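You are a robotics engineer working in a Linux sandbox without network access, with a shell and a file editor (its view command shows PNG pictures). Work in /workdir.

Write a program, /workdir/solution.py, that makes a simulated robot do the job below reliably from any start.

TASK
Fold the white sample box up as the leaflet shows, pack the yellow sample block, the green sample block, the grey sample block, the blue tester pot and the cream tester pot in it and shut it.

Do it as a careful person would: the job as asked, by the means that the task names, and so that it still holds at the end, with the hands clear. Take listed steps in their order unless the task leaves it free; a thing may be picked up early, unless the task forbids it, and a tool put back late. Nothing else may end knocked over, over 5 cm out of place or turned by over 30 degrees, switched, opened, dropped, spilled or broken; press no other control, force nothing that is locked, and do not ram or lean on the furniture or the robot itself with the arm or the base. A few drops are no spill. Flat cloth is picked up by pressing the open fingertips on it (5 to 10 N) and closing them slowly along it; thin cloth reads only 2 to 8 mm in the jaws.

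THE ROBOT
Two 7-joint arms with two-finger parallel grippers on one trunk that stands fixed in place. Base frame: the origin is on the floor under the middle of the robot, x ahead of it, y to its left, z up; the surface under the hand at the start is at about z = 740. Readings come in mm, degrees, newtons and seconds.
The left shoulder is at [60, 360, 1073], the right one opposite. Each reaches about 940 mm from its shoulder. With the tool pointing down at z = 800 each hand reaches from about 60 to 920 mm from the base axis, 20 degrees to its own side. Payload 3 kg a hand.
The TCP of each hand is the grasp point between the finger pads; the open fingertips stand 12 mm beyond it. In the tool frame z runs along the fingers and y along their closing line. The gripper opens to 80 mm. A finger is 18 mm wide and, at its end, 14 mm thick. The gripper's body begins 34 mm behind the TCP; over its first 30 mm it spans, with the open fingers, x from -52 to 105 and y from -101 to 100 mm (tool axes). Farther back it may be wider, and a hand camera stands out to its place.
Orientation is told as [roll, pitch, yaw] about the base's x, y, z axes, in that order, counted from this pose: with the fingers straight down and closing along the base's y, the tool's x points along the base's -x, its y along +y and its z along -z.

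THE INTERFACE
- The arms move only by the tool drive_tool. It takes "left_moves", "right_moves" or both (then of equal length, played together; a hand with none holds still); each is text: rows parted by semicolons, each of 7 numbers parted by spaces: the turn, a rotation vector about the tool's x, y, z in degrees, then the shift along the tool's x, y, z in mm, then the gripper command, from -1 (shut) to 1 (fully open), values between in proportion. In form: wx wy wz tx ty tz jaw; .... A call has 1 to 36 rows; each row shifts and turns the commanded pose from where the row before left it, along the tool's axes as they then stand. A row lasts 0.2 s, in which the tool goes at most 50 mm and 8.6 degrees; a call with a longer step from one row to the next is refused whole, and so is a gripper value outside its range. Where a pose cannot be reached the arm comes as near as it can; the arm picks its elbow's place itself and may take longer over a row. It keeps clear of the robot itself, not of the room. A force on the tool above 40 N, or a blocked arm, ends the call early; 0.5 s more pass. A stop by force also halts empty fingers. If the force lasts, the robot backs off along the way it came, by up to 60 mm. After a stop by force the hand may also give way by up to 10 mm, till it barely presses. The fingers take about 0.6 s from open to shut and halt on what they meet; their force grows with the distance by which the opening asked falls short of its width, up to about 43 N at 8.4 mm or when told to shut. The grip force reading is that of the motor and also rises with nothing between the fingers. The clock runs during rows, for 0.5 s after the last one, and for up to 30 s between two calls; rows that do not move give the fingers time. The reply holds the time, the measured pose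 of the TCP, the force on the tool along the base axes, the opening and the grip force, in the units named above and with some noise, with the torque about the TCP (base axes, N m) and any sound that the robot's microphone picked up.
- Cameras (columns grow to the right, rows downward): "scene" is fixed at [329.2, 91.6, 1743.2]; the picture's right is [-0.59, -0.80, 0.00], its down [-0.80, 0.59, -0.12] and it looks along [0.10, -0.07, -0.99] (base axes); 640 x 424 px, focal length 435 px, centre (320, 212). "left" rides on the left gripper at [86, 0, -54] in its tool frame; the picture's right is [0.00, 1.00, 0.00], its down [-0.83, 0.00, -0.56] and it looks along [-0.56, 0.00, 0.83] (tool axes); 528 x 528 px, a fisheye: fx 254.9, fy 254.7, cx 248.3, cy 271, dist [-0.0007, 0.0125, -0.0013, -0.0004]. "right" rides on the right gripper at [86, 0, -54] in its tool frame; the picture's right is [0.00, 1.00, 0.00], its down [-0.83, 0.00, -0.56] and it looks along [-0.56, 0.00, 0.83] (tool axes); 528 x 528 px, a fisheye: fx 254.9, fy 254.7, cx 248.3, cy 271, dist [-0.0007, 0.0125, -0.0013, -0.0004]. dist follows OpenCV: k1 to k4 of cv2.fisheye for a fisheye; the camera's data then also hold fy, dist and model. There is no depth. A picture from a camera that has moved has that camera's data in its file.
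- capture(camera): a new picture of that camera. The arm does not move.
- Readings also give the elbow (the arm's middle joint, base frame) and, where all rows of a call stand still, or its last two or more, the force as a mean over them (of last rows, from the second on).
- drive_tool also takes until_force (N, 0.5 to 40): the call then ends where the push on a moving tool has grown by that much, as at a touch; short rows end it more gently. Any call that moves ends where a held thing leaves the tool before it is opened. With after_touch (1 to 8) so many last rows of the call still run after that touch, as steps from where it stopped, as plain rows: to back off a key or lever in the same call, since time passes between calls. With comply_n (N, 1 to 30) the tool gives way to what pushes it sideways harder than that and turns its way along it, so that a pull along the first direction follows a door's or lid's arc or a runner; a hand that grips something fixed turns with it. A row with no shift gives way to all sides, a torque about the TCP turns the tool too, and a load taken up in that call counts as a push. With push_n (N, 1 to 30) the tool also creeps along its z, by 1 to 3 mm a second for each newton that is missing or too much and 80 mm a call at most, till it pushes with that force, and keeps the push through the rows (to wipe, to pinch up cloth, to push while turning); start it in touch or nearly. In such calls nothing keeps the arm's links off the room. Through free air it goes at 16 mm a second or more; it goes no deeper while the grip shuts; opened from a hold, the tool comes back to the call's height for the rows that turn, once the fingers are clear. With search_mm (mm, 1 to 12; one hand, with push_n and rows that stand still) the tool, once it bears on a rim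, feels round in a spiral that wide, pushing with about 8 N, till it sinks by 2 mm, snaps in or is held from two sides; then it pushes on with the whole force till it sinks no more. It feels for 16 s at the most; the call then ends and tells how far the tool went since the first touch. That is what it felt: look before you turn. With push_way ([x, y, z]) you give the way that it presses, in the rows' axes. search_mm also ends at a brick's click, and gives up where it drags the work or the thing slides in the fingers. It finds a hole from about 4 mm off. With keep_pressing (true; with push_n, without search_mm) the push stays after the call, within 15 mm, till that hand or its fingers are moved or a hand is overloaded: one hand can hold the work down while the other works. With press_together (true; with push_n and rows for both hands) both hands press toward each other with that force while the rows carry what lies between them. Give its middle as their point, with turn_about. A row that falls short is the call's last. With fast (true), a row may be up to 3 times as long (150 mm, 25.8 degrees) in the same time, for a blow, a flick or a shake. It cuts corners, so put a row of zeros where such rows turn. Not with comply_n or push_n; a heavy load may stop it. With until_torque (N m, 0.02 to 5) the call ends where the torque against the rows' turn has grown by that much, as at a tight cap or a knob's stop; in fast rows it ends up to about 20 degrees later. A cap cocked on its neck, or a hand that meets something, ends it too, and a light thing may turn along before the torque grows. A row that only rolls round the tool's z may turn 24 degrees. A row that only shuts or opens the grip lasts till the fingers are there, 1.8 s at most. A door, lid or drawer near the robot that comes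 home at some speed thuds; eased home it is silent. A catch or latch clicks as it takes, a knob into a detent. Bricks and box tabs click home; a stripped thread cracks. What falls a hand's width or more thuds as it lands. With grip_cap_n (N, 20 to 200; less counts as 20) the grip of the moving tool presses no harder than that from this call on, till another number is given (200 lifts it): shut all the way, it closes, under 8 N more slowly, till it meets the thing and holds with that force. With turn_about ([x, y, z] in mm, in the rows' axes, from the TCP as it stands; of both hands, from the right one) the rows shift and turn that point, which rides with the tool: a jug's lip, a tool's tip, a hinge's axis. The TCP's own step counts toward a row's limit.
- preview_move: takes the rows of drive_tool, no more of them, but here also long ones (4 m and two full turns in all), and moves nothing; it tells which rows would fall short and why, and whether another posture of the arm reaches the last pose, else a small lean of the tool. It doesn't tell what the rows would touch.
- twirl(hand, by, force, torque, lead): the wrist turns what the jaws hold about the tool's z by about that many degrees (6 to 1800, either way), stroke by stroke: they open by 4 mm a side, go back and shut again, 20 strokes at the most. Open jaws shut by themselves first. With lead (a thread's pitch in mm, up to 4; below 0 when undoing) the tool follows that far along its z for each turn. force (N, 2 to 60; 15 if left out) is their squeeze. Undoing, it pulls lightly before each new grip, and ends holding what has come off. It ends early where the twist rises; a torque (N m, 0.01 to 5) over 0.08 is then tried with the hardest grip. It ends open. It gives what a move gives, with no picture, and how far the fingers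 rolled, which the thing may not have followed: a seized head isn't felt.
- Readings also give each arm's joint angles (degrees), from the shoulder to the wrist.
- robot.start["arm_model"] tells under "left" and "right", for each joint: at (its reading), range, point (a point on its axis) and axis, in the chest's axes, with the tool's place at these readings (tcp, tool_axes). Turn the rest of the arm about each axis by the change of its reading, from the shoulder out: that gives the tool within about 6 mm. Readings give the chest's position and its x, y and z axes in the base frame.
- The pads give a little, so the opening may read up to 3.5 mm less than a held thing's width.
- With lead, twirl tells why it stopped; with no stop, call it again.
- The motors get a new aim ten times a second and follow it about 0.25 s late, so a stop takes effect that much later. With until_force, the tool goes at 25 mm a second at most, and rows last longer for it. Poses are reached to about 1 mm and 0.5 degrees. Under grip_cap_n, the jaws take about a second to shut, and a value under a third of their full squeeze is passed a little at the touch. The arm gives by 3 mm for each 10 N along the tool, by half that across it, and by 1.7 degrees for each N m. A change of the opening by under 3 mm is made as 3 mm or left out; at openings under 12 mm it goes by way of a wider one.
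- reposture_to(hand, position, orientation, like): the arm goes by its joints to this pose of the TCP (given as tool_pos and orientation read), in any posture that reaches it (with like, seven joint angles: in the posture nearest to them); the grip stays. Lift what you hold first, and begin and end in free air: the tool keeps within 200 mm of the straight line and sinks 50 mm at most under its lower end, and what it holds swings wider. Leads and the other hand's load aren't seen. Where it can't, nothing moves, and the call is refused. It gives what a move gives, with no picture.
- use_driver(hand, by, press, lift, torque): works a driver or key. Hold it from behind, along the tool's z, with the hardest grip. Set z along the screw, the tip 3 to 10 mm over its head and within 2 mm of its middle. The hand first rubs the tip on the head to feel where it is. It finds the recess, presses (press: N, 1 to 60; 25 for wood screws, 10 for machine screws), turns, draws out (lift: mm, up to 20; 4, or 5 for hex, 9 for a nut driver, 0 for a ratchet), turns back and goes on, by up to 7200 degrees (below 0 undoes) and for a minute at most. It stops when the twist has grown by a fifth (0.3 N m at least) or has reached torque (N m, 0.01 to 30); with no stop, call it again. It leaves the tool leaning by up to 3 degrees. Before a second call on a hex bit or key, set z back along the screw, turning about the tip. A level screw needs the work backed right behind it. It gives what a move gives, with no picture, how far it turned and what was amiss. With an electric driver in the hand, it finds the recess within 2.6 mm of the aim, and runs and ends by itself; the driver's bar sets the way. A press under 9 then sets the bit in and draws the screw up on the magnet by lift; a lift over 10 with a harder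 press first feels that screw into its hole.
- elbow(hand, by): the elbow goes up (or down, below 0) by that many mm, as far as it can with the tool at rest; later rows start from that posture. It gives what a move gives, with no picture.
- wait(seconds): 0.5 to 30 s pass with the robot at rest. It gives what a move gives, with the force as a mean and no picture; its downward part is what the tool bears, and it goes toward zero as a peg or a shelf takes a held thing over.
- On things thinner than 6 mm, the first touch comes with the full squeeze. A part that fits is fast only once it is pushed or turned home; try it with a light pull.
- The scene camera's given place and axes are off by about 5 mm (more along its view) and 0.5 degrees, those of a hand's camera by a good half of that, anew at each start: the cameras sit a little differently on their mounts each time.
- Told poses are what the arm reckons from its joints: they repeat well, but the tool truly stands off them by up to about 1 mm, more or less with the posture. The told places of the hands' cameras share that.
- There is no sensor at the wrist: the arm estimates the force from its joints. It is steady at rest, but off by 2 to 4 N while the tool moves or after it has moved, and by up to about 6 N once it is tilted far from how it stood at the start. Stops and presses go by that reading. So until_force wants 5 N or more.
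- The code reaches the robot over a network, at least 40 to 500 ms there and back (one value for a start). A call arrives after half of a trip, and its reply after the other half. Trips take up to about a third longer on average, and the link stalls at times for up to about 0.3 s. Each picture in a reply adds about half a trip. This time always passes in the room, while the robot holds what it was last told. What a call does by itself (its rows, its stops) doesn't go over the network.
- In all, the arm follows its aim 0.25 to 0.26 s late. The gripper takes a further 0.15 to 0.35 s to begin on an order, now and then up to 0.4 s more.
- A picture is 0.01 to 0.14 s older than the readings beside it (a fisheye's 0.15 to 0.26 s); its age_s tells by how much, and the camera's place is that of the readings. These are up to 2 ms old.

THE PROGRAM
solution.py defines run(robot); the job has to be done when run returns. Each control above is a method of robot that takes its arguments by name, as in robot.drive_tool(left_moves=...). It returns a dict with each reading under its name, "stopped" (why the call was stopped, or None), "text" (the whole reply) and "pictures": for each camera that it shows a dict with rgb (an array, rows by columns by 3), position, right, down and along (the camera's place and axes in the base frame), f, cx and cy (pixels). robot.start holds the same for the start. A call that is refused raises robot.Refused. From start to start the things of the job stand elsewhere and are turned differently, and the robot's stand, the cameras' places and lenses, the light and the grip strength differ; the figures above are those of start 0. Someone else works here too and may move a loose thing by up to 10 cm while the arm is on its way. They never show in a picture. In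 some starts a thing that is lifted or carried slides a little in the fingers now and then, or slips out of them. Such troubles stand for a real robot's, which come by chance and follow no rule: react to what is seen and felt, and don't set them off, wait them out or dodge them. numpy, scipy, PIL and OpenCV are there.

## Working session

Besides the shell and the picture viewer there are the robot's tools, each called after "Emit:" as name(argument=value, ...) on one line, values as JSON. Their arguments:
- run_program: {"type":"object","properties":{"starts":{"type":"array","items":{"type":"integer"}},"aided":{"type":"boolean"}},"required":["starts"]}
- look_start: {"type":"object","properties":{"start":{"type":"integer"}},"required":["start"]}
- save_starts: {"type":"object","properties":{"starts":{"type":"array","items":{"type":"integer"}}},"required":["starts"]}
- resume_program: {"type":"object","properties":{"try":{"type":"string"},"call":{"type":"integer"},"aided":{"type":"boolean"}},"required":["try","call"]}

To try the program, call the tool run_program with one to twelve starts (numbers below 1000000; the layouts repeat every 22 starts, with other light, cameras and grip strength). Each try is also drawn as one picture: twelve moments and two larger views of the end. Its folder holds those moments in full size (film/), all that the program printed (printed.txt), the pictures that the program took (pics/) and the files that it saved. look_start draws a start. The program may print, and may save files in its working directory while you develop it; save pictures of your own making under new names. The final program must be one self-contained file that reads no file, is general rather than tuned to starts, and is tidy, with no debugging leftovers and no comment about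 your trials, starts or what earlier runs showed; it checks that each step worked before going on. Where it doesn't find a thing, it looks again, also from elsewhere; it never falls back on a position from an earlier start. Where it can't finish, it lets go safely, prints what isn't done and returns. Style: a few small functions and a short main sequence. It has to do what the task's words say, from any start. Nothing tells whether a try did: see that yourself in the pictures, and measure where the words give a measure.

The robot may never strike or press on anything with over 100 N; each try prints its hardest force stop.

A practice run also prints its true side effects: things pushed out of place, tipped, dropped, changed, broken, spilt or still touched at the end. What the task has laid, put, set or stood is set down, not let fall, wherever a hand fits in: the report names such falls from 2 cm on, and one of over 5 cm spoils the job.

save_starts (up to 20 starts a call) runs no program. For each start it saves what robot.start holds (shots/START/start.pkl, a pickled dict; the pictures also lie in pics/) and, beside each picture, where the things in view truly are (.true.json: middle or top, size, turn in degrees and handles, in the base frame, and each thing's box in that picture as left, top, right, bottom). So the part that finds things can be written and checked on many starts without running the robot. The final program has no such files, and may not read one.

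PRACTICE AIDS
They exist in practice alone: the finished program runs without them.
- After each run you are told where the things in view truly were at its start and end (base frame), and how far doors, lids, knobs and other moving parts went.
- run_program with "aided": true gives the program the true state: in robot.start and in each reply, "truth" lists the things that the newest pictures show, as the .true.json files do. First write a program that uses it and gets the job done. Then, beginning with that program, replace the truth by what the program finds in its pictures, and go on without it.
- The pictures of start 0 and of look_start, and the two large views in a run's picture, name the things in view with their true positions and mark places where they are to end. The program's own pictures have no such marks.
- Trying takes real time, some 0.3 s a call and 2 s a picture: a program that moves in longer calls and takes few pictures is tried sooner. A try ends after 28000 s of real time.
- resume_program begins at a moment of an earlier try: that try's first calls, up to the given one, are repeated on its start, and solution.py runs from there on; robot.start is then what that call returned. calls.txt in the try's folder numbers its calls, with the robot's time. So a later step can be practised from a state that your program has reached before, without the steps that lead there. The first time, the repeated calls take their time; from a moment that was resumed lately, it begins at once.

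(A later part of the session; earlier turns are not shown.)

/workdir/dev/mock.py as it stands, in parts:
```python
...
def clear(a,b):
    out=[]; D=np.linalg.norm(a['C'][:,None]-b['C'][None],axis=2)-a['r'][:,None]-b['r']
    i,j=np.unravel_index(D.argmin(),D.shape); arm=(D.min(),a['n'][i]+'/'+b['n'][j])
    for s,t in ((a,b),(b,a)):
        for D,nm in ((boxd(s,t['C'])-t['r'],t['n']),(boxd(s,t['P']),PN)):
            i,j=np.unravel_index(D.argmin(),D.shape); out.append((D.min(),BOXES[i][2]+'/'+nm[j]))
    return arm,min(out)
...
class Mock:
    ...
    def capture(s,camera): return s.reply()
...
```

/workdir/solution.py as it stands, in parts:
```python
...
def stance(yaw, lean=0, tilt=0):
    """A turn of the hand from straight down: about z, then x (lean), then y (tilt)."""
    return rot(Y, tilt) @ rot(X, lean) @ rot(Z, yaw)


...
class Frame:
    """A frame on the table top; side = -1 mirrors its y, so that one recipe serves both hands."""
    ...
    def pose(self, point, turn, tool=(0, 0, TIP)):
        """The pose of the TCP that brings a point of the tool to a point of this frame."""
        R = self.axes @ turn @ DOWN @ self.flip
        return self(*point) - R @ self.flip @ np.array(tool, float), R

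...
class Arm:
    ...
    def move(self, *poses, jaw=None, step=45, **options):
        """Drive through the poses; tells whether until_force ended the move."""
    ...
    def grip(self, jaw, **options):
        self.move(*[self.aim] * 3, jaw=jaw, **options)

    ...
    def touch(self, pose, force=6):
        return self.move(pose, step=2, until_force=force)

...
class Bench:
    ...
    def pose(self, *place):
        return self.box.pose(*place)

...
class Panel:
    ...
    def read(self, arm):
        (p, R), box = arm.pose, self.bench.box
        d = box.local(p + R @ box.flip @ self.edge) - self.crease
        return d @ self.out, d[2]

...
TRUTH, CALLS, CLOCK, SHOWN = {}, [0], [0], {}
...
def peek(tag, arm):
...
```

Emit:
run_program(starts=[10,21,0,16,5,20], aided=true)

```text
start 10: the program ran to its end; ended at 1244 s after 657 calls; force stops 3, the hardest at 40 N; side effects: none; picture: runs/081_start10/film.png
truly, at the start (base frame, mm): white sample box middle [376.0, -17.0, 741.0], turned -155.0 degrees; yellow sample block middle [672.0, 229.0, 749.0], turned 124.0 degrees; white sample box inside top [377.0, -18.0, 743.0], turned -155.0 degrees; green sample block middle [604.0, 63.0, 749.0], turned -100.0 degrees; grey sample block middle [632.0, -96.0, 749.0], turned 26.0 degrees; blue tester pot middle [638.0, -170.0, 749.0], turned -174.0 degrees; cream tester pot middle [632.0, -273.0, 749.0], turned -63.0 degrees; white sample box lid flap middle [502.0, -290.0, 741.0], turned to 0.0 degrees (shut 90.0, open 0.0); white sample box lid middle [462.0, -203.0, 741.0], turned to 0.0 degrees (shut 90.0, open 0.0); white sample box left lid wing middle [549.0, -166.0, 741.0], turned to 0.0 degrees (shut 90.0, open 0.0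); white sample box right lid wing middle [377.0, -246.0, 741.0], turned to 0.0 degrees (shut 90.0, open 0.0); white sample box back wall middle [420.0, -112.0, 741.0], turned to -0.0 degrees (shut 90.0, open 0.0); white sample box left back ear middle [515.0, -68.0, 741.0], turned to 0.0 degrees (shut 90.0, open 0.0); white sample box right back ear middle [324.0, -156.0, 741.0], turned to 0.0 degrees (shut 90.0, open 0.0); sprayer pump barrel middle [804.0, 393.0, 815.0], turned -60.0 degrees; white sample box left front ear middle [427.0, 125.0, 741.0], turned to -0.0 degrees (shut 90.0, open 0.0)
truly, at the end (base frame, mm): white sample box middle [450.0, 7.0, 742.0], turned 178.0 degrees; yellow sample block middle [672.0, 229.0, 749.0], turned 124.0 degrees; white sample box inside top [450.0, 5.0, 743.0], turned 178.0 degrees; green sample block middle [663.0, 42.0, 749.0], turned -93.0 degrees; grey sample block middle [632.0, -96.0, 749.0], turned 26.0 degrees; blue tester pot middle [638.0, -170.0, 749.0], turned -174.0 degrees; cream tester pot middle [632.0, -273.0, 749.0], turned -63.0 degrees; sprayer pump barrel middle [804.0, 393.0, 815.0], turned -60.0 degrees; white sample box left lid wing middle [539.0, -205.0, 742.0], turned to 0.1 degrees (shut 90.0, open 0.0); utility room door lever middle [866.0, -591.0, 1021.0], turned to -0.0 degrees (shut 0.0, open 40.0); white sample box lid flap middle [441.0, -294.0, 742.0], turned to 0.1 degrees (shut 90.0, open 0.0); leaflet middle [803.0, -85.0, 873.0], turned -93.0 degrees; orange scrap tray middle [540.0, 480.0, 752.0], turned -90.0 degrees; white sample box wall top middle [453.0, 85.0, 789.0], turned to 81.5 degrees (shut 90.0, open 0.0); white sample box lid middle [444.0, -199.0, 741.0], turned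 to 0.0 degrees (shut 90.0, open 0.0); white sample box left front ear middle [506.0, 83.0, 766.0], turned to 89.6 degrees (shut 90.0, open 0.0)
truly, parts that move: white sample box lid flap turns from 90 (shut) to 0 (open) degrees: 0 at the start, 0 to 0.1 on the way, 0.1 at the end; white sample box lid turns from 90 (shut) to 0 (open) degrees: 0 at the start, -0.3 to 0.8 on the way, 0 at the end; white sample box left lid wing turns from 90 (shut) to 0 (open) degrees: 0 at the start, 0 to 0.1 on the way, 0.1 at the end; white sample box right lid wing turns from 90 (shut) to 0 (open) degrees: 0 at the start, 0 to 0.2 on the way, 0.2 at the end; white sample box back wall turns from 90 (shut) to 0 (open) degrees: -0 at the start, -1 to 0.4 on the way, -0 at the end; white sample box left back ear turns from 90 (shut) to 0 (open) degrees: 0 at the start, -19.7 to 145.9 on the way, 86.4 at the end; white sample box right back ear turns from 90 (shut) to 0 (open) degrees: 0 at the start, -27.9 to 145.1 on the way, 86 at the end; white sample box left front ear turns from 90 (shut) to 0 (open) degrees: -0 at the start, -19.7 to 146.3 on the way, 89.6 at the end
0 Trouble: it found no way there; nothing moved
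1 Trouble: the green sample block was not grasped
7 Trouble: the left arm was held up
7 Trouble: the right arm was held up
7 Trouble: the tabs did not click home
7 Trouble: the left arm was held up
7 END 656 lbe=87 lfe=90 rbe=86 rfe=85 rs=92 ls=92 wt=82 fw=90 iw=106

start 21: the program ran to its end; ended at 1321 s after 609 calls; force stops 4, the hardest at 40 N; side effects: none; picture: runs/081_start21/film.png
truly, at the start (base frame, mm): white sample box middle [441.0, -51.0, 741.0], turned 159.0 degrees; yellow sample block middle [570.0, 179.0, 749.0], turned -111.0 degrees; white sample box inside top [440.0, -52.0, 743.0], turned 159.0 degrees; green sample block middle [633.0, 22.0, 751.0], turned 135.0 degrees; grey sample block middle [620.0, -140.0, 749.0], turned -78.0 degrees; blue tester pot middle [590.0, -207.0, 749.0], turned -85.0 degrees; cream tester pot middle [626.0, 102.0, 749.0], turned 24.0 degrees; white sample box left lid wing middle [455.0, -279.0, 741.0], turned to 0.0 degrees (shut 90.0, open 0.0); sprayer pump barrel middle [854.0, 343.0, 815.0], turned -60.0 degrees; white sample box left back ear middle [501.0, -186.0, 741.0], turned to 0.0 degrees (shut 90.0, open 0.0); orange scrap tray middle [590.0, 430.0, 752.0], turned -90.0 degrees; white sample box inner wall middle [498.0, 97.0, 741.0], turned to -0.0 degrees (shut 90.0, open 0.0); white sample box lid middle [367.0, -242.0, 741.0], turned to -0.0 degrees (shut 90.0, open 0.0); white sample box wall top middle [488.0, 72.0, 741.0], turned to -0.0 degrees (shut 90.0, open 0.0); white sample box left front ear middle [577.0, 12.0, 741.0], turned to -0.0 degrees (shut 90.0, open 0.0); white sample box lid flap middle [333.0, -332.0, 741.0], turned to 0.0 degrees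 (shut 90.0, open 0.0)
truly, at the end (base frame, mm): white sample box middle [480.0, 5.0, 742.0], turned -172.0 degrees; yellow sample block middle [557.0, 278.0, 749.0], turned -82.0 degrees; white sample box inside top [480.0, 3.0, 743.0], turned -172.0 degrees; green sample block middle [647.0, 243.0, 749.0], turned -172.0 degrees; grey sample block middle [712.0, -163.0, 749.0], turned -80.0 degrees; blue tester pot middle [718.0, -255.0, 749.0], turned 117.0 degrees; cream tester pot middle [660.0, 149.0, 749.0], turned 22.0 degrees; white sample box lid flap middle [521.0, -293.0, 742.0], turned to 0.2 degrees (shut 90.0, open 0.0); white sample box left lid wing middle [602.0, -189.0, 742.0], turned to 0.1 degrees (shut 90.0, open 0.0); orange scrap tray middle [590.0, 430.0, 752.0], turned -90.0 degrees; white sample box lid middle [508.0, -199.0, 741.0], turned to 0.0 degrees (shut 90.0, open 0.0); sprayer pump barrel middle [854.0, 343.0, 815.0], turned -60.0 degrees; white sample box wall top middle [469.0, 83.0, 789.0], turned to 88.5 degrees (shut 90.0, open 0.0); brass gland middle [540.0, 620.0, 855.0], turned -90.0 degrees; blue packing ring middle [540.0, 620.0, 843.0], turned -90.0 degrees; white sample box left back ear middle [545.0, -67.0, 765.0], turned to 86.2 degrees (shut 90.0, open 0.0)
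truly, parts that move: white sample box left lid wing turns from 90 (shut) to 0 (open) degrees: 0 at the start, 0 to 0.1 on the way, 0.1 at the end; white sample box left back ear turns from 90 (shut) to 0 (open) degrees: 0 at the start, -13.5 to 146.3 on the way, 86.2 at the end; white sample box inner wall turns from 90 (shut) to 0 (open) degrees: -0 at the start, -1 to 108.4 on the way, 90.6 at the end; white sample box lid turns from 90 (shut) to 0 (open) degrees: -0 at the start, -0.3 to 0.9 on the way, 0 at the end; white sample box wall top turns from 90 (shut) to 0 (open) degrees: -0 at the start, -0.2 to 88.5 on the way, 88.5 at the end; white sample box left front ear turns from 90 (shut) to 0 (open) degrees: -0 at the start, -13.5 to 146.3 on the way, 89.6 at the end; white sample box lid flap turns from 90 (shut) to 0 (open) degrees: 0 at the start, 0 to 0.2 on the way, 0.2 at the end; white sample box front wall turns from 90 (shut) to 0 (open) degrees: -0 at the start, -0.9 to 90.6 on the way, 89.4 at the end
1 Trouble: the grey sample block was not grasped
7 Trouble: the left arm was held up
7 Trouble: the right arm was held up
7 Trouble: the left arm was held up
7 Trouble: the right arm was held up
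7 END 609 rfe=85 rbe=87 rs=87 lfe=90 ls=84 lbe=87 wt=88

start 0: the program ran to its end; ended at 1038 s after 520 calls; force stops 2, the hardest at 40 N; side effects: none; picture: runs/081_start0/film.png
truly, at the start (base frame, mm): white sample box middle [379.0, 91.0, 742.0], turned -19.0 degrees; yellow sample block middle [633.0, 239.0, 749.0], turned 62.0 degrees; white sample box inside top [379.0, 92.0, 743.0], turned -19.0 degrees; green sample block middle [595.0, 147.0, 749.0], turned -93.0 degrees; grey sample block middle [646.0, 64.0, 749.0], turned -69.0 degrees; blue tester pot middle [531.0, -122.0, 749.0], turned 6.0 degrees; cream tester pot middle [524.0, -201.0, 749.0], turned -131.0 degrees; white sample box lid flap middle [477.0, 375.0, 741.0], turned to -0.0 degrees (shut 90.0, open 0.0); leaflet middle [811.0, 24.0, 873.0], turned -94.0 degrees; white sample box right lid wing middle [537.0, 256.0, 741.0], turned to 0.0 degrees (shut 90.0, open 0.0); white sample box lid middle [446.0, 285.0, 741.0], turned to 0.1 degrees (shut 90.0, open 0.0); utility room door lever middle [866.0, -491.0, 1021.0], turned to -0.0 degrees (shut 0.0, open 40.0); white sample box right front ear middle [443.0, -45.0, 742.0], turned to 0.0 degrees (shut 90.0, open 0.0); sprayer pump barrel middle [804.0, 493.0, 815.0], turned -60.0 degrees; white sample box right back ear middle [512.0, 155.0, 742.0], turned to -0.0 degrees (shut 90.0, open 0.0); white sample box left lid wing middle [357.0, 319.0, 741.0], turned to 0.0 degrees (shut 90.0, open 0.0)
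truly, at the end (base frame, mm): white sample box middle [448.0, -22.0, 742.0], turned -6.0 degrees; yellow sample block middle [633.0, 239.0, 749.0], turned 62.0 degrees; white sample box inside top [448.0, -21.0, 743.0], turned -6.0 degrees; green sample block middle [624.0, 131.0, 749.0], turned -93.0 degrees; grey sample block middle [666.0, 8.0, 749.0], turned -5.0 degrees; blue tester pot middle [656.0, -133.0, 749.0], turned -13.0 degrees; cream tester pot middle [613.0, -216.0, 749.0], turned -121.0 degrees; utility room door lever middle [866.0, -491.0, 1021.0], turned to -0.0 degrees (shut 0.0, open 40.0); white sample box lid flap middle [478.0, 277.0, 742.0], turned to 0.0 degrees (shut 90.0, open 0.0); white sample box right lid wing middle [563.0, 176.0, 742.0], turned to 0.1 degrees (shut 90.0, open 0.0); white sample box wall top middle [440.0, -100.0, 789.0], turned to 81.3 degrees (shut 90.0, open 0.0); white sample box lid middle [468.0, 182.0, 741.0], turned to 0.0 degrees (shut 90.0, open 0.0); white sample box right front ear middle [493.0, -106.0, 766.0], turned to 89.6 degrees (shut 90.0, open 0.0); sprayer pump barrel middle [804.0, 493.0, 815.0], turned -60.0 degrees; white sample box front wall middle [440.0, -104.0, 765.0], turned to 89.5 degrees (shut 90.0, open 0.0); white sample box inner wall middle [441.0, -97.0, 766.0], turned to 97.7 degrees (shut 90.0, open 0.0)
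truly, parts that move: white sample box lid flap turns from 90 (shut) to 0 (open) degrees: -0 at the start, -0 to -0 on the way, 0 at the end; white sample box right lid wing turns from 90 (shut) to 0 (open) degrees: 0 at the start, 0 to 0.1 on the way, 0.1 at the end; white sample box lid turns from 90 (shut) to 0 (open) degrees: 0.1 at the start, -0.1 to 0.5 on the way, 0 at the end; utility room door lever turns from 0 (shut) to 40 (open) degrees: -0 at the start, -0 to -0 on the way, -0 at the end; white sample box right front ear turns from 90 (shut) to 0 (open) degrees: 0 at the start, -19.2 to 146.3 on the way, 89.6 at the end; white sample box right back ear turns from 90 (shut) to 0 (open) degrees: -0 at the start, -19.1 to 146.5 on the way, 86.3 at the end; white sample box left lid wing turns from 90 (shut) to 0 (open) degrees: 0 at the start, 0 to 0.1 on the way, 0.1 at the end; white sample box right side turns from 90 (shut) to 0 (open) degrees: -0 at the start, -0 to 142.8 on the way, 88.8 at the end
7 Trouble: the right arm was held up
7 Trouble: the left arm was held up
7 END 520 lbe=86 lfe=87 ls=87 rbe=87 rfe=90 rs=86 wt=81 fw=90 iw=98

start 16: the program ran to its end; ended at 750 s after 363 calls; force stops 0; side effects: none; picture: runs/081_start16/film.png
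truly, at the start (base frame, mm): white sample box middle [470.0, 126.0, 741.0], turned -161.0 degrees; yellow sample block middle [630.0, 253.0, 749.0], turned 22.0 degrees; white sample box inside top [470.0, 124.0, 743.0], turned -161.0 degrees; green sample block middle [816.0, 247.0, 749.0], turned 10.0 degrees; grey sample block middle [635.0, -34.0, 752.0], turned -180.0 degrees; blue tester pot middle [654.0, -265.0, 749.0], turned 109.0 degrees; cream tester pot middle [674.0, -187.0, 749.0], turned -84.0 degrees; white sample box lid flap middle [567.0, -159.0, 741.0], turned to 0.0 degrees (shut 90.0, open 0.0); leaflet middle [829.0, -31.0, 873.0], turned -94.0 degrees; white sample box left lid wing middle [627.0, -40.0, 741.0], turned to -0.0 degrees (shut 90.0, open 0.0); white sample box lid middle [536.0, -68.0, 741.0], turned to 0.0 degrees (shut 90.0, open 0.0); white sample box inner wall middle [418.0, 276.0, 741.0], turned to -0.0 degrees (shut 90.0, open 0.0); white sample box wall top middle [427.0, 251.0, 741.0], turned to -0.0 degrees (shut 90.0, open 0.0); white sample box left front ear middle [534.0, 262.0, 741.0], turned to -0.0 degrees (shut 90.0, open 0.0); white sample box front wall middle [436.0, 226.0, 741.0], turned to -0.0 degrees (shut 90.0, open 0.0); white sample box right lid wing middle [447.0, -102.0, 741.0], turned to 0.0 degrees (shut 90.0, open 0.0)
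truly, at the end (base frame, mm): white sample box middle [480.0, 34.0, 742.0], turned 179.0 degrees; yellow sample block middle [630.0, 253.0, 749.0], turned 22.0 degrees; white sample box inside top [480.0, 32.0, 743.0], turned 179.0 degrees; green sample block middle [816.0, 247.0, 749.0], turned 10.0 degrees; grey sample block middle [689.0, 41.0, 749.0], turned 174.0 degrees; blue tester pot middle [654.0, -265.0, 749.0], turned 109.0 degrees; cream tester pot middle [674.0, -187.0, 749.0], turned -84.0 degrees; white sample box wall top middle [481.0, 113.0, 789.0], turned to 89.4 degrees (shut 90.0, open 0.0); white sample box left lid wing middle [572.0, -176.0, 742.0], turned to 0.1 degrees (shut 90.0, open 0.0); white sample box lid flap middle [475.0, -267.0, 742.0], turned to 0.0 degrees (shut 90.0, open 0.0); utility room door lever middle [916.0, -541.0, 1021.0], turned to -0.0 degrees (shut 0.0, open 40.0); white sample box left front ear middle [534.0, 112.0, 765.0], turned to 89.6 degrees (shut 90.0, open 0.0); white sample box front wall middle [481.0, 116.0, 765.0], turned to 89.4 degrees (shut 90.0, open 0.0); white sample box lid middle [477.0, -171.0, 741.0], turned to 0.0 degrees (shut 90.0, open 0.0); white sample box inner wall middle [481.0, 109.0, 765.0], turned to 89.7 degrees (shut 90.0, open 0.0); sprayer pump barrel middle [854.0, 443.0, 815.0], turned -60.0 degrees
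truly, parts that move: white sample box lid flap turns from 90 (shut) to 0 (open) degrees: 0 at the start, 0 to 0 on the way, 0 at the end; white sample box left lid wing turns from 90 (shut) to 0 (open) degrees: -0 at the start, -0 to 0.1 on the way, 0.1 at the end; white sample box lid turns from 90 (shut) to 0 (open) degrees: 0 at the start, -0.1 to 0.5 on the way, 0 at the end; white sample box inner wall turns from 90 (shut) to 0 (open) degrees: -0 at the start, -1.1 to 101.3 on the way, 89.7 at the end; white sample box wall top turns from 90 (shut) to 0 (open) degrees: -0 at the start, -0.3 to 97.9 on the way, 89.4 at the end; white sample box left front ear turns from 90 (shut) to 0 (open) degrees: -0 at the start, -11.6 to 146.2 on the way, 89.6 at the end; white sample box front wall turns from 90 (shut) to 0 (open) degrees: -0 at the start, -2.5 to 90.6 on the way, 89.4 at the end; white sample box right lid wing turns from 90 (shut) to 0 (open) degrees: 0 at the start, 0 to 0.1 on the way, 0.1 at the end
7 END 363 rbe=85 rfe=85 rs=82 lfe=90 ls=82 lbe=85 fw=89 iw=90 wt=89

start 5: the program ran to its end; ended at 1287 s after 635 calls; force stops 0; side effects: none; picture: runs/081_start5/film.png
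truly, at the start (base frame, mm): white sample box middle [734.0, 27.0, 741.0], turned 0.0 degrees; yellow sample block middle [583.0, -51.0, 751.0], turned 71.0 degrees; white sample box inside top [734.0, 28.0, 743.0], turned 0.0 degrees; green sample block middle [710.0, -228.0, 749.0], turned -80.0 degrees; grey sample block middle [569.0, 22.0, 749.0], turned 0.0 degrees; blue tester pot middle [587.0, 103.0, 751.0], turned 147.0 degrees; cream tester pot middle [622.0, 237.0, 752.0], turned -9.0 degrees; white sample box left lid wing middle [638.0, 234.0, 741.0], turned to -0.0 degrees (shut 90.0, open 0.0); white sample box lid middle [733.0, 232.0, 741.0], turned to 0.0 degrees (shut 90.0, open 0.0); white sample box lid flap middle [732.0, 327.0, 741.0], turned to 0.0 degrees (shut 90.0, open 0.0); white sample box left back ear middle [628.0, 131.0, 741.0], turned to 0.0 degrees (shut 90.0, open 0.0); white sample box left front ear middle [629.0, -81.0, 741.0], turned to 0.0 degrees (shut 90.0, open 0.0); white sample box inner wall middle [735.0, -132.0, 741.0], turned to -0.0 degrees (shut 90.0, open 0.0); white sample box back wall middle [733.0, 132.0, 741.0], turned to 0.0 degrees (shut 90.0, open 0.0); white sample box wall top middle [735.0, -106.0, 741.0], turned to -0.0 degrees (shut 90.0, open 0.0); sprayer pump barrel middle [396.0, -393.0, 815.0], turned 120.0 degrees
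truly, at the end (base frame, mm): white sample box middle [724.0, -34.0, 742.0], turned 9.0 degrees; yellow sample block middle [616.0, -374.0, 749.0], turned 9.0 degrees; white sample box inside top [723.0, -32.0, 743.0], turned 9.0 degrees; green sample block middle [805.0, -421.0, 749.0], turned -81.0 degrees; grey sample block middle [599.0, -280.0, 749.0], turned 8.0 degrees; blue tester pot middle [713.0, -370.0, 749.0], turned 115.0 degrees; cream tester pot middle [507.0, 349.0, 749.0], turned -62.0 degrees; white sample box lid flap middle [678.0, 263.0, 742.0], turned to 0.1 degrees (shut 90.0, open 0.0); white sample box lid middle [693.0, 169.0, 741.0], turned to -0.0 degrees (shut 90.0, open 0.0); white sample box right lid wing middle [786.0, 186.0, 742.0], turned to 0.1 degrees (shut 90.0, open 0.0); orange scrap tray middle [660.0, -480.0, 752.0], turned 90.0 degrees; white sample box left lid wing middle [598.0, 158.0, 742.0], turned to 0.1 degrees (shut 90.0, open 0.0); white sample box wall top middle [735.0, -112.0, 789.0], turned to 89.8 degrees (shut 90.0, open 0.0); white sample box right back ear middle [766.0, 54.0, 765.0], turned to 85.7 degrees (shut 90.0, open 0.0); white sample box left back ear middle [657.0, 40.0, 764.0], turned to 79.6 degrees (shut 90.0, open 0.0); brass gland middle [710.0, -670.0, 855.0], turned 90.0 degrees
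truly, parts that move: white sample box left lid wing turns from 90 (shut) to 0 (open) degrees: -0 at the start, -0 to 0.1 on the way, 0.1 at the end; white sample box lid turns from 90 (shut) to 0 (open) degrees: 0 at the start, -0.1 to 0.9 on the way, -0 at the end; white sample box lid flap turns from 90 (shut) to 0 (open) degrees: 0 at the start, 0 to 0.1 on the way, 0.1 at the end; white sample box left back ear turns from 90 (shut) to 0 (open) degrees: 0 at the start, -21.1 to 145 on the way, 79.6 at the end; white sample box left front ear turns from 90 (shut) to 0 (open) degrees: 0 at the start, -21.2 to 146.4 on the way, 89.6 at the end; white sample box inner wall turns from 90 (shut) to 0 (open) degrees: -0 at the start, -1.2 to 104.4 on the way, 89.3 at the end; white sample box back wall turns from 90 (shut) to 0 (open) degrees: 0 at the start, -1.1 to 0.1 on the way, -0 at the end; white sample box wall top turns from 90 (shut) to 0 (open) degrees: -0 at the start, -0.3 to 97.7 on the way, 89.8 at the end
1 Trouble: the right arm has no room
7 END 635 lbe=80 lfe=85 ls=82 rs=83 rbe=86 rfe=85 wt=90

start 20: the program ran to its end; ended at 1003 s after 482 calls; force stops 2, the hardest at 40 N; side effects: none; picture: runs/081_start20/film.png
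truly, at the start (base frame, mm): white sample box middle [744.0, 167.0, 742.0], turned -10.0 degrees; yellow sample block middle [533.0, 152.0, 749.0], turned 63.0 degrees; white sample box inside top [744.0, 168.0, 743.0], turned -10.0 degrees; green sample block middle [572.0, 378.0, 749.0], turned 165.0 degrees; grey sample block middle [531.0, -108.0, 749.0], turned 29.0 degrees; blue tester pot middle [504.0, 32.0, 749.0], turned 66.0 degrees; cream tester pot middle [535.0, 237.0, 749.0], turned -178.0 degrees; leaflet middle [351.0, 144.0, 873.0], turned 93.0 degrees; white sample box left back ear middle [658.0, 288.0, 742.0], turned to -0.0 degrees (shut 90.0, open 0.0); sprayer pump barrel middle [346.0, -343.0, 815.0], turned 120.0 degrees; white sample box left side middle [640.0, 184.0, 742.0], turned to -0.0 degrees (shut 90.0, open 0.0); white sample box left front ear middle [622.0, 78.0, 742.0], turned to 0.0 degrees (shut 90.0, open 0.0); white sample box left lid wing middle [685.0, 388.0, 741.0], turned to 0.0 degrees (shut 90.0, open 0.0); white sample box inner wall middle [717.0, 10.0, 742.0], turned to 0.0 degrees (shut 90.0, open 0.0); white sample box wall top middle [721.0, 36.0, 742.0], turned to 0.0 degrees (shut 90.0, open 0.0); white sample box front wall middle [726.0, 63.0, 742.0], turned to 0.0 degrees (shut 90.0, open 0.0)
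truly, at the end (base frame, mm): white sample box middle [638.0, -7.0, 742.0], turned 2.0 degrees; yellow sample block middle [484.0, 408.0, 749.0], turned -177.0 degrees; white sample box inside top [638.0, -5.0, 743.0], turned 2.0 degrees; green sample block middle [572.0, 378.0, 749.0], turned 165.0 degrees; grey sample block middle [613.0, -323.0, 749.0], turned -87.0 degrees; blue tester pot middle [539.0, -276.0, 749.0], turned -179.0 degrees; cream tester pot middle [511.0, -227.0, 749.0], turned -56.0 degrees; white sample box lid flap middle [626.0, 294.0, 742.0], turned to 0.1 degrees (shut 90.0, open 0.0); white sample box right lid wing middle [725.0, 205.0, 742.0], turned to 0.1 degrees (shut 90.0, open 0.0); white sample box lid middle [630.0, 198.0, 741.0], turned to 0.0 degrees (shut 90.0, open 0.0); white sample box wall top middle [641.0, -85.0, 789.0], turned to 89.2 degrees (shut 90.0, open 0.0); orange scrap tray middle [610.0, -430.0, 752.0], turned 90.0 degrees; worn piston seal middle [730.0, -470.0, 747.0], turned 90.0 degrees; brass gland middle [660.0, -620.0, 855.0], turned 90.0 degrees; white sample box front wall middle [641.0, -88.0, 765.0], turned to 89.4 degrees (shut 90.0, open 0.0); white sample box inner wall middle [641.0, -81.0, 765.0], turned to 89.9 degrees (shut 90.0, open 0.0)
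truly, parts that move: white sample box left back ear turns from 90 (shut) to 0 (open) degrees: -0 at the start, -25.8 to 145.3 on the way, 83.7 at the end; white sample box left side turns from 90 (shut) to 0 (open) degrees: -0 at the start, -0 to 145.3 on the way, 90.5 at the end; white sample box left front ear turns from 90 (shut) to 0 (open) degrees: 0 at the start, -25.9 to 145.9 on the way, 89.6 at the end; white sample box left lid wing turns from 90 (shut) to 0 (open) degrees: 0 at the start, 0 to 0.1 on the way, 0.1 at the end; white sample box inner wall turns from 90 (shut) to 0 (open) degrees: 0 at the start, -1.3 to 108.4 on the way, 89.9 at the end; white sample box wall top turns from 90 (shut) to 0 (open) degrees: 0 at the start, -0.3 to 97.7 on the way, 89.2 at the end; white sample box front wall turns from 90 (shut) to 0 (open) degrees: 0 at the start, -0.1 to 90.5 on the way, 89.4 at the end; white sample box back wall turns from 90 (shut) to 0 (open) degrees: -0.1 at the start, -0.9 to 1.2 on the way, -0 at the end
7 END 482 lfe=85 lbe=85 ls=82 rfe=90 rs=81 rbe=86 fw=89 iw=90 wt=89
```

```bash
cd /workdir; for s in 10 21 0 20; do echo "--- $s"; W=170 ./pq 81 $s 7 7; done; W=170 ./pq 81 20 1 6 | grep -B1 -A1 '!!'
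```

```text
--- 10
== 7 fold the front wall t=784 cpu=145
 402 box [438.6 31.2 2.8] 120:0.72 (0.6 0.1 -0.2) lbe=85
 scoop 0.3 0.5 4.9 -1.2
 !! 423 ['fold_front:1112', 'roll_front:1094'] stopped in row 4 (left hand): the force on the tool passed its limit a [] [-44, 41, 48, 140, -72, 31, -111] [-35, 59, 68, 1
Trouble: the left arm was held up
 437 box [438. 28.8 2.9] 120:0.72 (-0.0 -0.2 -0.1) rbe=86 wt=5
 !! 447 ['roll_front:1090', 'press:341'] stopped in row 1 (right hand): the force on the tool passed its limit [] [-81, 32, 102, 112, -32, 78, 30] [-34, 54, 66, 133, -75,
Trouble: the right arm was held up
 456 box [439. 29.3 2.9] 120:0.72 (1.0 0.3 -0.1) lbe=87 ls=86 rs=88
 scoop 0.1 -0.2 5.5 -2.6
Trouble: the tabs did not click home
 538 box [446.2 29.4 1.8] 120:0.43 (5.2 0.4 -1.2) fw=90 lfe=90 wt=73
 !! 558 ['fold_front:1112', 'roll_front:1094'] stopped in row 6 (left hand): the force on the tool passed its limit a [] [-45, 44, 50, 137, -72, 34, -112] [-34, 56, 66, 1
Trouble: the left arm was held up
 573 box [439.7 29.5 3.4] 120:0.44 (-2.3 -0.5 0.4) iw=106 ls=88
 592 box [451.9 7.1 -2. ] 120:0.42 (2.9 -0.9 0.0) ls=92 rs=92
 >> 641 ['heard: click, click']
 wt=82
END 656 lbe=87 lfe=90 rbe=86 rfe=85 rs=92 ls=92 wt=82 fw=90 iw=106
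--- 21
== 7 fold the front wall t=937 cpu=157
 420 box [470.6 29.6 5.6] 120:0.75 (1.6 -0.4 -0.4) lbe=85
 scoop 0.1 0.7 4.8 -0.5
 !! 441 ['fold_front:1112', 'roll_front:1094'] stopped in row 4 (left hand): the force on the tool passed its limit a [] [-44, 43, 49, 136, -71, 34, -110] [-34, 59, 67, 1
Trouble: the left arm was held up
 456 box [471.3 27. 5.6] 120:0.76 (1.3 -0.0 0.6) rbe=84
 !! 466 ['roll_front:1090', 'press:341'] stopped in row 1 (right hand): the force on the tool passed its limit [] [-81, 32, 101, 111, -32, 78, 30] [-34, 58, 66, 127, -74,
Trouble: the right arm was held up
 475 box [474.2 27.6 5.6] 120:0.75 (1.2 -0.4 -0.4) lbe=87 ls=84 rbe=87 rs=87
 scoop 0.1 -0.6 5.6 -2.8
 !! 497 ['fold_front:1112', 'roll_front:1095'] stopped in row 17 (right hand): the force on the tool passed its limit [] [-46, 40, 62, 136, -61, 41, -112] [-34, 60, 66, 1
Trouble: the left arm was held up
 511 box [477.6 -47.5 3.5] 120:0.49 (0.6 -1.5 0.5)
 530 box [469.1 3. 8.2] 120:0.54 (-0.9 -4.0 1.2) lfe=87
 !! 540 ['roll_front:1090', 'press:341'] stopped in row 1 (right hand): the force on the tool passed its limit [] [-81, 32, 102, 111, -32, 78, 30] [-35, 52, 63, 130, -70,
Trouble: the right arm was held up
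 549 box [473.9 4.9 8.1] 120:0.58 (0.9 -3.1 0.1)
 scoop 0.0 0.6 6.3 -2.9
 >> 594 ['heard: click, click']
 lfe=90 wt=88
END 609 rfe=85 rbe=87 rs=87 lfe=90 ls=84 lbe=87 wt=88
--- 0
== 7 fold the front wall t=793 cpu=141
 396 box [445.4 -29.9 -6.4] 120:0.69 (1.4 -0.9 0.6) rbe=85
 scoop 0.4 -0.1 4.9 -0.5
 !! 419 ['fold_front:1112', 'roll_front:1094'] stopped in row 7 (right hand): the force on the tool passed its limit [] [-34, 57, 66, 131, -76, 49, -12] [-44, 40, 48, 140
Trouble: the right arm was held up
 434 box [448.4 -23.8 -5.7] 120:0.46 (3.4 -1.8 0.3) lbe=86 rbe=87 rfe=87 wt=16
 !! 444 ['roll_front:1090', 'press:341'] stopped in row 1 (left hand): the force on the tool passed its limit a [] [-37, 60, 68, 131, -77, 52, -12] [-81, 32, 101, 111, -3
Trouble: the left arm was held up
 453 box [450.1 -23.2 -6. ] 120:0.46 (3.1 -0.2 1.0) lfe=87 ls=87 rs=86
 scoop 0.3 -2.3 5.5 -2.1
 >> 505 ['heard: click, click']
 fw=90 iw=98 rfe=90 wt=81
END 520 lbe=86 lfe=87 ls=87 rbe=87 rfe=90 rs=86 wt=81 fw=90 iw=98
--- 20
== 7 fold the front wall t=861 cpu=156
 416 box [637.6 -6.6 2.8] 120:0.78 (0.6 -0.6 -0.2)
 scoop 0.2 -0.3 4.9 0.8
 !! 459 ['insist:1244', 'fold_front:1115'] stopped in row 2 (right hand): the force on the tool passed its limit [] [6, 40, 21, 107, -18, 35, -50] [-14, 66, 48, 87, -57, 
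 >> 467 ['heard: click, click']
 fw=89 iw=90 lbe=85 rfe=90 wt=89
END 482 lfe=85 lbe=85 ls=82 rfe=90 rs=81 rbe=86 fw=89 iw=90 wt=89
 scoop 0.3 -3.2 5.4 -2.3
 !! 249 ['stands:1006', 'grip:327'] stopped in row 1 (right hand): the force on the tool passed its limit [] [-6, 62, 40, 86, -34, 40, -46] [-29, 67, 59, 108, -72, 51, -2
== 3 fold an ear in t=552 cpu=111
```

```bash
cd /workdir && sed -n '1088,1096p' solution.py; for r in "10 409 424" "10 443 448" "21 433 442" "21 494 498" "0 412 420" "16 322 335"; do set -- $r; echo "-- $1"; awk -v a=$2 -v b=$3 '$1>=a && $1<=b' runs/081_start$1/replies.txt | cut -c1-215; done
```

```text
    prepare(bench, np.vstack([LID, FRONT]), 185, -5, hold.room, [(50, -205)])
    hold.press(78)
    bench.back.press(26, 67)
    arm.approach(0, *hold.way())
    scoop(arm, lying, 5, 2)
    for low, end in ((10, 66), (15, 87)):
        arm.move(wall.at(109, 60), wall.at(109, .5), step=20)
        arm.move(wall.at(97, 1), *wall.lifting(low, end)[2:], step=8)
    arm.move(*[finger(angle, 14) for angle in range(20, 40, 5)], step=8)
-- 10
409 roll_front:1089 B(-1.1 80.7 55.7) w78.1 f[0 0 0] 
410 roll_front:1089 B(-0.3 80.2 50.7) w78.0 f[1 -2 2] stopped in row 5 (right hand): the force on the tool changed by as much as was asked; the commanded pose now lies on the row's line, as far along as the tool got
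411 roll_front:1089 B(0.6 79.1 48.7) w75.9 f[1 2 26] 
412 roll_front:1090 B(0.6 78.6 46.0) w67.1 f[0 2 26] 
413 go:417 F(61.6 -196.4 198.4) w80.0 f[0 -2 0] B(0.2 77.7 46.2) w67.0 f[-3 1 28] 
414 approach:427 F(50.8 -200.1 96.0) w46.4 f[0 -2 0] B(0.4 77.6 46.1) w67.0 f[-3 2 28] 
415 scoop:963 F(41.7 -203.6 61.6) w0.0 f[0 -1 -1] B(0.5 77.6 46.2) w67.0 f[-2 0 27] 
416 scoop:964 F(41.7 -203.3 61.0) w0.0 f[0 -1 0] B(0.5 77.5 46.1) w67.0 f[-2 0 27] 
417 scoop:965 F(41.2 -203.0 6.2) w0.0 f[0 -1 1] B(0.5 77.5 46.2) w67.0 f[-2 0 27] 
418 scoop:966 F(41.6 -203.6 1.7) w0.0 f[0 -2 8] B(0.3 77.4 46.3) w67.2 f[-1 0 25] 
419 scoop:969 F(42.0 -197.1 1.5) w0.0 f[1 -13 6] B(0.3 77.4 46.3) w67.2 f[-1 0 25] 
420 scoop:969 F(42.0 -196.9 1.6) w0.0 f[1 -16 7] B(0.3 77.5 46.3) w67.2 f[-1 1 25] 
421 scoop:984 F(42.5 -175.1 50.6) w0.0 f[0 -9 3] B(0.5 77.5 45.9) w67.3 f[-2 0 24] 
422 scoop:986 F(41.1 -204.5 55.6) w0.0 f[-1 0 1] B(0.5 77.3 45.9) w67.3 f[-2 0 25] 
423 roll_front:1094 F(50.2 -204.6 0.6) w0.0 f[-1 0 0] B(0.3 76.3 47.6) w69.3 f[-4 -1 6] stopped in row 4 (left hand): the force on the tool passed its limit at 40 N (the readings are from after the stop); the comman
424 settle:298 F(50.1 -205.1 0.3) w0.0 f[-1 -1 1] B(0.3 76.6 46.9) w66.4 f[-2 -3 4] 
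-- 10
444 roll_front:1089 B(-0.0 82.0 55.7) w77.7 f[1 -2 0] 
445 roll_front:1089 B(-0.4 81.3 48.2) w77.7 f[-1 -3 0] stopped in row 7 (right hand): the force on the tool changed by as much as was asked; the commanded pose now lies on the row's line, as far along as the tool go
446 roll_front:1089 B(0.5 80.4 46.6) w75.1 f[-3 3 25] 
447 roll_front:1090 B(-0.2 80.6 46.2) w69.2 f[2 -2 1] stopped in row 1 (right hand): the force on the tool passed its limit at 40 N (the readings are from after the stop); the commanded pose is now the measured one
448 settle:298 B(-0.3 80.8 46.3) w69.2 f[2 -2 0] 
-- 21
433 scoop:963 F(40.0 -203.3 61.2) w40.6 f[-1 2 -1] B(0.4 78.0 44.7) w65.2 f[-2 3 26] 
434 scoop:964 F(40.4 -203.5 61.6) w0.0 f[0 3 -1] B(0.4 77.9 44.7) w65.2 f[-1 3 25] 
435 scoop:965 F(40.4 -203.2 6.6) w0.0 f[2 1 -1] B(0.4 77.9 44.7) w65.2 f[-2 3 26] 
436 scoop:966 F(41.0 -203.1 1.5) w0.0 f[0 -1 6] B(0.5 77.9 44.7) w65.2 f[-1 2 25] 
437 scoop:969 F(41.3 -197.4 1.4) w0.0 f[-1 -12 7] B(0.5 78.0 44.7) w65.2 f[-1 3 25] 
438 scoop:969 F(41.4 -197.2 1.4) w0.0 f[-1 -14 6] B(0.5 78.1 44.7) w65.2 f[-1 3 25] 
439 scoop:984 F(42.0 -175.5 51.5) w0.0 f[3 -4 0] B(0.7 78.6 44.6) w65.2 f[-1 4 25] 
440 scoop:986 F(41.1 -203.8 55.6) w0.0 f[0 0 0] B(0.6 78.3 44.6) w65.2 f[-1 4 25] 
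441 roll_front:1094 F(48.9 -204.1 0.4) w7.8 f[1 0 -1] B(1.3 78.1 46.8) w66.9 f[1 3 5] stopped in row 4 (left hand): the force on the tool passed its limit at 40 N (the readings are from after the stop); the commande
442 settle:298 F(49.0 -203.9 0.2) w0.0 f[1 0 -1] B(1.3 78.0 46.8) w66.9 f[0 3 6] 
-- 21
494 scoop:984 F(41.6 -172.0 50.3) w0.0 f[3 -1 -1] B(0.3 77.9 44.9) w68.6 f[-1 4 27] 
495 scoop:986 F(41.2 -204.0 55.1) w0.0 f[0 2 -1] B(0.4 77.5 44.6) w67.8 f[0 4 25] 
496 roll_front:1094 F(49.6 -204.1 0.2) w0.0 f[0 1 1] B(0.3 77.5 44.6) w67.8 f[0 3 26] 
497 roll_front:1095 F(50.2 -152.6 65.3) w0.0 f[0 1 -1] B(1.1 77.7 43.9) w66.9 f[1 3 -1] stopped in row 17 (right hand): the force on the tool passed its limit at 40 N (the readings are from after the stop); the comm
498 settle:298 F(49.8 -153.2 65.3) w0.0 f[0 1 -1] B(0.8 77.2 44.6) w66.9 f[0 2 0] 
-- 0
412 scoop:966 F(41.9 -204.1 1.8) w0.0 f[-4 -2 8] B(1.6 78.1 44.8) w65.2 f[-2 1 25] 
413 scoop:969 F(42.5 -196.6 2.0) w0.0 f[-4 -10 6] B(1.6 78.1 44.8) w65.2 f[-2 2 25] 
414 scoop:969 F(42.5 -196.3 2.0) w0.0 f[-4 -13 6] B(1.7 78.2 44.8) w65.2 f[-2 2 25] 
415 scoop:984 F(42.8 -174.3 51.7) w0.0 f[0 -5 2] B(1.8 78.8 44.7) w65.2 f[-2 3 25] 
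416 scoop:986 F(41.7 -204.8 55.3) w0.0 f[3 1 3] B(1.9 78.6 44.7) w65.2 f[-2 2 25] 
417 roll_front:1094 F(50.5 -204.5 0.4) w0.0 f[-3 -1 11] B(1.9 78.4 44.7) w65.2 f[-2 2 26] 
418 roll_front:1095 F(50.9 -136.2 76.6) w0.0 f[-2 -1 3] B(2.0 78.4 44.8) w65.3 f[-2 1 25] 
419 roll_front:1094 F(51.1 -204.7 0.8) w10.1 f[-2 0 2] B(2.3 78.2 46.8) w67.0 f[1 2 5] stopped in row 7 (right hand): the force on the tool passed its limit at 40 N (the readings are from after the stop); the comman
420 settle:298 F(51.0 -204.8 0.8) w0.0 f[-2 0 2] B(2.2 78.1 46.8) w67.0 f[1 2 6] 
-- 16
322 scoop:964 F(40.8 -202.9 62.3) w0.0 f[1 0 1] B(0.1 77.9 44.5) w63.9 f[-1 1 25] 
323 scoop:965 F(41.2 -203.3 6.6) w0.0 f[3 0 0] B(0.1 77.8 44.5) w63.9 f[-1 1 25] 
324 scoop:966 F(41.2 -203.6 1.5) w0.0 f[-2 -1 6] B(0.1 77.8 44.5) w63.9 f[0 1 25] 
325 scoop:969 F(41.5 -196.0 1.6) w0.0 f[1 -8 5] B(0.1 77.8 44.5) w63.9 f[-1 1 25] 
326 scoop:969 F(41.8 -195.6 1.6) w0.0 f[0 -12 6] B(0.1 77.9 44.5) w63.9 f[-1 2 25] 
327 scoop:984 F(42.2 -173.3 52.1) w0.0 f[2 -5 3] B(0.4 78.5 44.5) w64.0 f[0 3 25] 
328 scoop:986 F(40.8 -203.5 56.2) w0.0 f[2 2 1] B(0.2 78.2 44.4) w63.9 f[-1 3 25] 
329 roll_front:1094 F(50.5 -204.4 1.8) w0.0 f[1 2 1] B(0.3 78.1 44.4) w63.9 f[0 2 25] 
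330 roll_front:1095 F(50.4 -135.8 77.9) w0.0 f[3 -1 2] B(0.7 78.0 44.6) w63.9 f[-2 2 25] 
331 roll_front:1094 F(50.6 -204.9 1.6) w0.0 f[1 0 0] B(0.8 77.8 44.5) w63.9 f[-1 1 25] 
332 roll_front:1095 F(50.0 -100.2 80.6) w0.0 f[1 -1 4] B(0.9 77.7 44.5) w63.8 f[-1 1 24] 
333 roll_front:1096 F(50.4 -60.4 70.2) w0.0 f[1 2 5] B(0.9 77.7 44.5) w63.9 f[-1 0 25] 
334 roll_front:1098 F(50.4 -69.0 69.2) w15.9 f[0 1 5] B(1.0 77.6 44.5) w63.9 f[-1 1 25] 
335 roll_front:1098 F(50.3 -76.2 69.1) w32.0 f[0 0 2] B(1.0 77.6 44.5) w63.9 f[-1 1 25] 
```

```bash
cd /workdir && awk '$1>=497 && $1<=511' runs/081_start21/replies.txt | cut -c1-130; echo; awk '$1>=484 && $1<=528' runs/081_start10/replies.txt | cut -c1-112 | sed 's/B(.*//' | paste - - | cut -c1-200; awk '$1>=455 && $1<=468' runs/081_start20/replies.txt | cut -c1-150
```

```text
497 roll_front:1095 F(50.2 -152.6 65.3) w0.0 f[0 1 -1] B(1.1 77.7 43.9) w66.9 f[1 3 -1] stopped in row 17 (right hand): the force 
498 settle:298 F(49.8 -153.2 65.3) w0.0 f[0 1 -1] B(0.8 77.2 44.6) w66.9 f[0 2 0] 
499 rise:349 F(50.6 -153.3 118.1) w0.0 f[1 2 -1] B(0.9 77.3 44.5) w66.9 f[0 3 0] 
500 settle:298 F(50.3 -153.1 118.0) w0.0 f[1 2 -1] B(0.9 77.3 44.6) w66.9 f[0 3 0] 
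501 rise:349 F(50.5 -153.2 198.6) w0.0 f[-1 0 0] B(0.9 77.3 44.6) w66.9 f[0 3 0] 
502 go:417 B(0.7 77.2 44.8) w66.9 f[0 3 0] 
503 settle:298 B(0.7 77.2 44.8) w66.9 f[0 3 0] 
504 rise:349 B(0.2 82.0 117.8) w66.9 f[0 1 0] 
505 settle:298 B(0.3 82.0 117.4) w66.9 f[-1 1 1] 
506 rise:349 B(0.9 86.7 198.2) w66.9 f[0 2 -1] 
507 go:417 
508 settle:298 
510 settle:298 

484 roll_front:1098 F(50.5 -84.3 68.5) w49.9 f[1 1 5] 	485 roll_front:1101 F(50.1 -69.3 59.3) w49.5 f[1 -5 3] 
486 roll_front:1101 F(50.1 -69.5 52.2) w51.9 f[0 -4 5] 	487 roll_front:1101 F(50.1 -69.3 46.2) w52.3 f[0 -4 5] 
488 roll_front:1101 F(50.3 -65.6 39.4) w41.0 f[0 -3 8] 	489 roll_front:1101 F(49.9 -65.5 33.1) w35.0 f[1 -2 5] 
490 roll_front:1101 F(50.2 -68.1 26.4) w30.3 f[0 0 3] 	491 roll_front:1103 F(50.4 -66.9 14.2) w30.4 f[0 0 5] 
492 settle:298 F(49.4 -66.8 13.0) w29.8 f[-2 0 3] 	493 rise:349 F(50.2 -67.9 12.9) w30.0 f[-2 -2 4] 
494 fold_front:1115 F(50.3 -77.3 14.5) w9.4 f[-1 -1 0] 	495 fold_front:1118 F(50.3 -77.4 14.5) w14.3 f[-1 -1 0] 
496 fold_front:1119 F(50.5 -76.7 6.0) w14.3 f[1 -2 1] 	497 fold_front:1120 F(50.7 -76.5 5.9) w14.3 f[-3 -5 22] 
498 fold_front:1123 F(51.1 -77.4 5.5) w9.2 f[-3 -6 21] 	499 fold_front:1115 F(49.4 -77.6 6.8) w9.2 f[0 -1 -1] 
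500 fold_front:1118 F(49.6 -77.9 7.0) w12.3 f[0 -1 0] 	501 fold_front:1119 F(49.7 -77.9 6.1) w12.3 f[0 -1 0] 
502 fold_front:1120 F(49.8 -77.7 6.0) w12.6 f[-4 -6 22] 	503 fold_front:1123 F(49.9 -78.4 5.7) w9.2 f[-3 -7 22] 
504 fold_front:1115 F(49.8 -77.7 6.7) w9.2 f[1 -1 0] 	505 fold_front:1118 F(49.8 -77.7 7.5) w11.6 f[0 -1 0] 
506 fold_front:1119 F(50.1 -77.4 6.0) w11.7 f[-1 -1 0] 	507 fold_front:1120 F(50.1 -77.2 5.9) w11.8 f[-3 -5 22] 
508 fold_front:1123 F(50.1 -77.9 5.7) w9.2 f[-4 -6 22] 	509 fold_front:1115 F(49.5 -78.3 6.4) w9.2 f[-1 -2 0] 
510 fold_front:1118 F(49.5 -78.1 6.5) w16.8 f[-1 -2 0] 	511 fold_front:1119 F(49.7 -78.0 5.9) w17.0 f[0 -2 2] 
512 fold_front:1120 F(49.8 -77.9 5.8) w17.0 f[-4 -6 21] 	513 fold_front:1123 F(49.6 -78.7 5.4) w14.8 f[-3 -6 20] 
514 fold_front:1115 F(49.4 -78.2 6.9) w9.2 f[0 -2 0] 	515 fold_front:1118 F(49.5 -78.2 7.0) w14.2 f[0 -2 0] 
516 fold_front:1119 F(49.4 -77.8 6.5) w14.6 f[0 -2 3] 	517 fold_front:1120 F(49.7 -77.6 6.0) w14.8 f[-3 -6 21] 
518 fold_front:1123 F(50.2 -77.7 5.8) w9.2 f[0 -5 20] 	519 fold_front:1115 F(49.5 -77.9 7.6) w9.2 f[0 -1 0] 
520 fold_front:1118 F(49.8 -78.3 7.5) w11.4 f[-2 -2 2] 	521 fold_front:1119 F(49.8 -78.5 6.1) w11.6 f[-1 -2 2] 
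522 fold_front:1120 F(49.9 -78.4 6.0) w11.7 f[-2 -5 21] 	523 fold_front:1123 F(50.2 -78.6 5.8) w9.2 f[-3 -8 22] 
524 fold_front:1127 F(50.1 -78.4 5.8) w49.7 f[-1 -1 0] 	525 settle:298 F(50.1 -78.4 5.9) w49.7 f[-1 -1 0] 
526 rise:349 F(50.2 -78.3 5.8) w49.7 f[-2 -1 -1] 	527 settle:298 F(50.1 -78.4 5.8) w49.7 f[-2 -1 -1] 
528 rise:349 F(50.1 -78.4 5.9) w49.7 f[-2 -1 0] 	
455 fold_front:1118 F(50.3 -80.2 16.1) w16.1 f[0 -1 0] B(0.0 81.5 45.5) w66.6 f[0 0 2] 
456 fold_front:1119 F(51.1 -79.7 15.2) w16.1 f[-1 -1 1] B(-0.4 82.0 45.7) w66.6 f[1 2 0] stopped in row 4 (right hand): the force on the tool changed 
457 fold_front:1120 F(51.9 -78.7 5.7) w17.2 f[-3 -5 20] B(-0.6 81.8 46.2) w66.6 f[1 1 0] 
458 fold_front:1123 F(52.0 -79.1 5.7) w16.4 f[-3 -5 22] B(-0.7 81.8 46.2) w66.8 f[1 1 -1] 
459 fold_front:1115 F(51.4 -78.5 6.1) w9.4 f[-1 -1 0] B(-0.6 81.8 46.4) w66.6 f[2 2 0] stopped in row 2 (right hand): the force on the tool passed its
460 fold_front:1115 F(51.0 -79.1 14.2) w9.4 f[0 -1 -1] B(-0.3 81.8 47.2) w66.8 f[0 1 2] 
461 fold_front:1118 F(50.0 -78.7 14.0) w13.3 f[0 0 0] B(-0.5 81.7 46.3) w66.8 f[0 1 0] 
462 fold_front:1119 F(51.6 -78.6 6.1) w13.3 f[-4 -1 9] B(-0.7 81.7 46.4) w66.8 f[0 1 0] 
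463 fold_front:1120 F(51.7 -78.3 6.0) w13.3 f[-7 -3 21] B(-0.9 81.7 46.7) w66.8 f[0 1 0] 
464 fold_front:1123 F(52.3 -78.9 5.7) w9.4 f[-5 -4 22] B(-0.9 81.7 46.7) w66.8 f[0 2 1] 
465 fold_front:1115 F(49.7 -78.3 5.7) w9.4 f[0 -2 4] B(-0.6 81.8 46.4) w66.6 f[0 1 -2] 
466 fold_front:1118 F(49.7 -78.4 5.7) w18.2 f[0 0 -1] B(-0.4 81.7 46.4) w66.8 f[0 1 -2] 
467 fold_front:1119 F(49.1 -77.6 4.8) w18.2 f[0 0 0] B(-0.6 81.7 46.4) w66.8 f[1 1 -1] stopped in row 4 (right hand): the force on the tool changed by
468 fold_front:1120 F(49.2 -76.1 3.8) w18.2 f[-5 0 22] B(-0.8 81.8 46.6) w66.8 f[0 1 -2] 
```

```bash
cd /workdir && PEEK=1 ./mk 81:10 7 7 && python3 - <<'EOF'
import json
s=open('/workdir/solution.py').read()
s+='''

def test(b):
    CALLS[0] = 491
    b.box = Frame(439.0, 29.3, 2.9, b.box.side)
    arm, turn = b.front, stance(180)
    arm.jaw, b.back.jaw = 30, 67
    def pk(tag):
        b.robot.capture(camera='scene')
        SHOWN.clear()
        peek(tag, arm)
    pk('start')
    arm.move(*[b.pose((50, -78.2, 14.5), turn)] * 4, jaw=0, grip_cap_n=200)
    pk('squeezed')
    arm.grip(14)
    arm.touch(b.pose((50, -78.2, 1), turn), 12)
    pk('touch')
    arm.move(*[arm.aim] * 8, push_n=22, keep_pressing=True)
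    pk('press')
'''
open('/workdir/solution.py','w').write(s)
EOF
cat dev/leaf.json | head -c 1500
```

```text
resume 081_start10 call 388
{"0": [715, 31, -94.0], "1": [452, 125, 85.0], "2": [701, -27, -87.0], "3": [812, -42, -86], "4": [688, -40, -91.0], "5": [502, 42, 98.0], "6": [849, 88, -82], "7": [709, 98, -92], "8": [816, 57, -90.0], "9": [703, 57, -85.0], "10": [708, -81, -93], "11": [754, 43, -89.0], "12": [447, -2, 98.0], "13": [445, 39, 92.0], "14": [727, -2, -89.0], "15": [814, 19, -93], "16": [733, -24, -94.0], "17": [758, 51, -90], "18": [745, -150, -84], "19": [745, -18, -93], "20": [447, 149, 93.0], "21": [742, -89, -83]}
```

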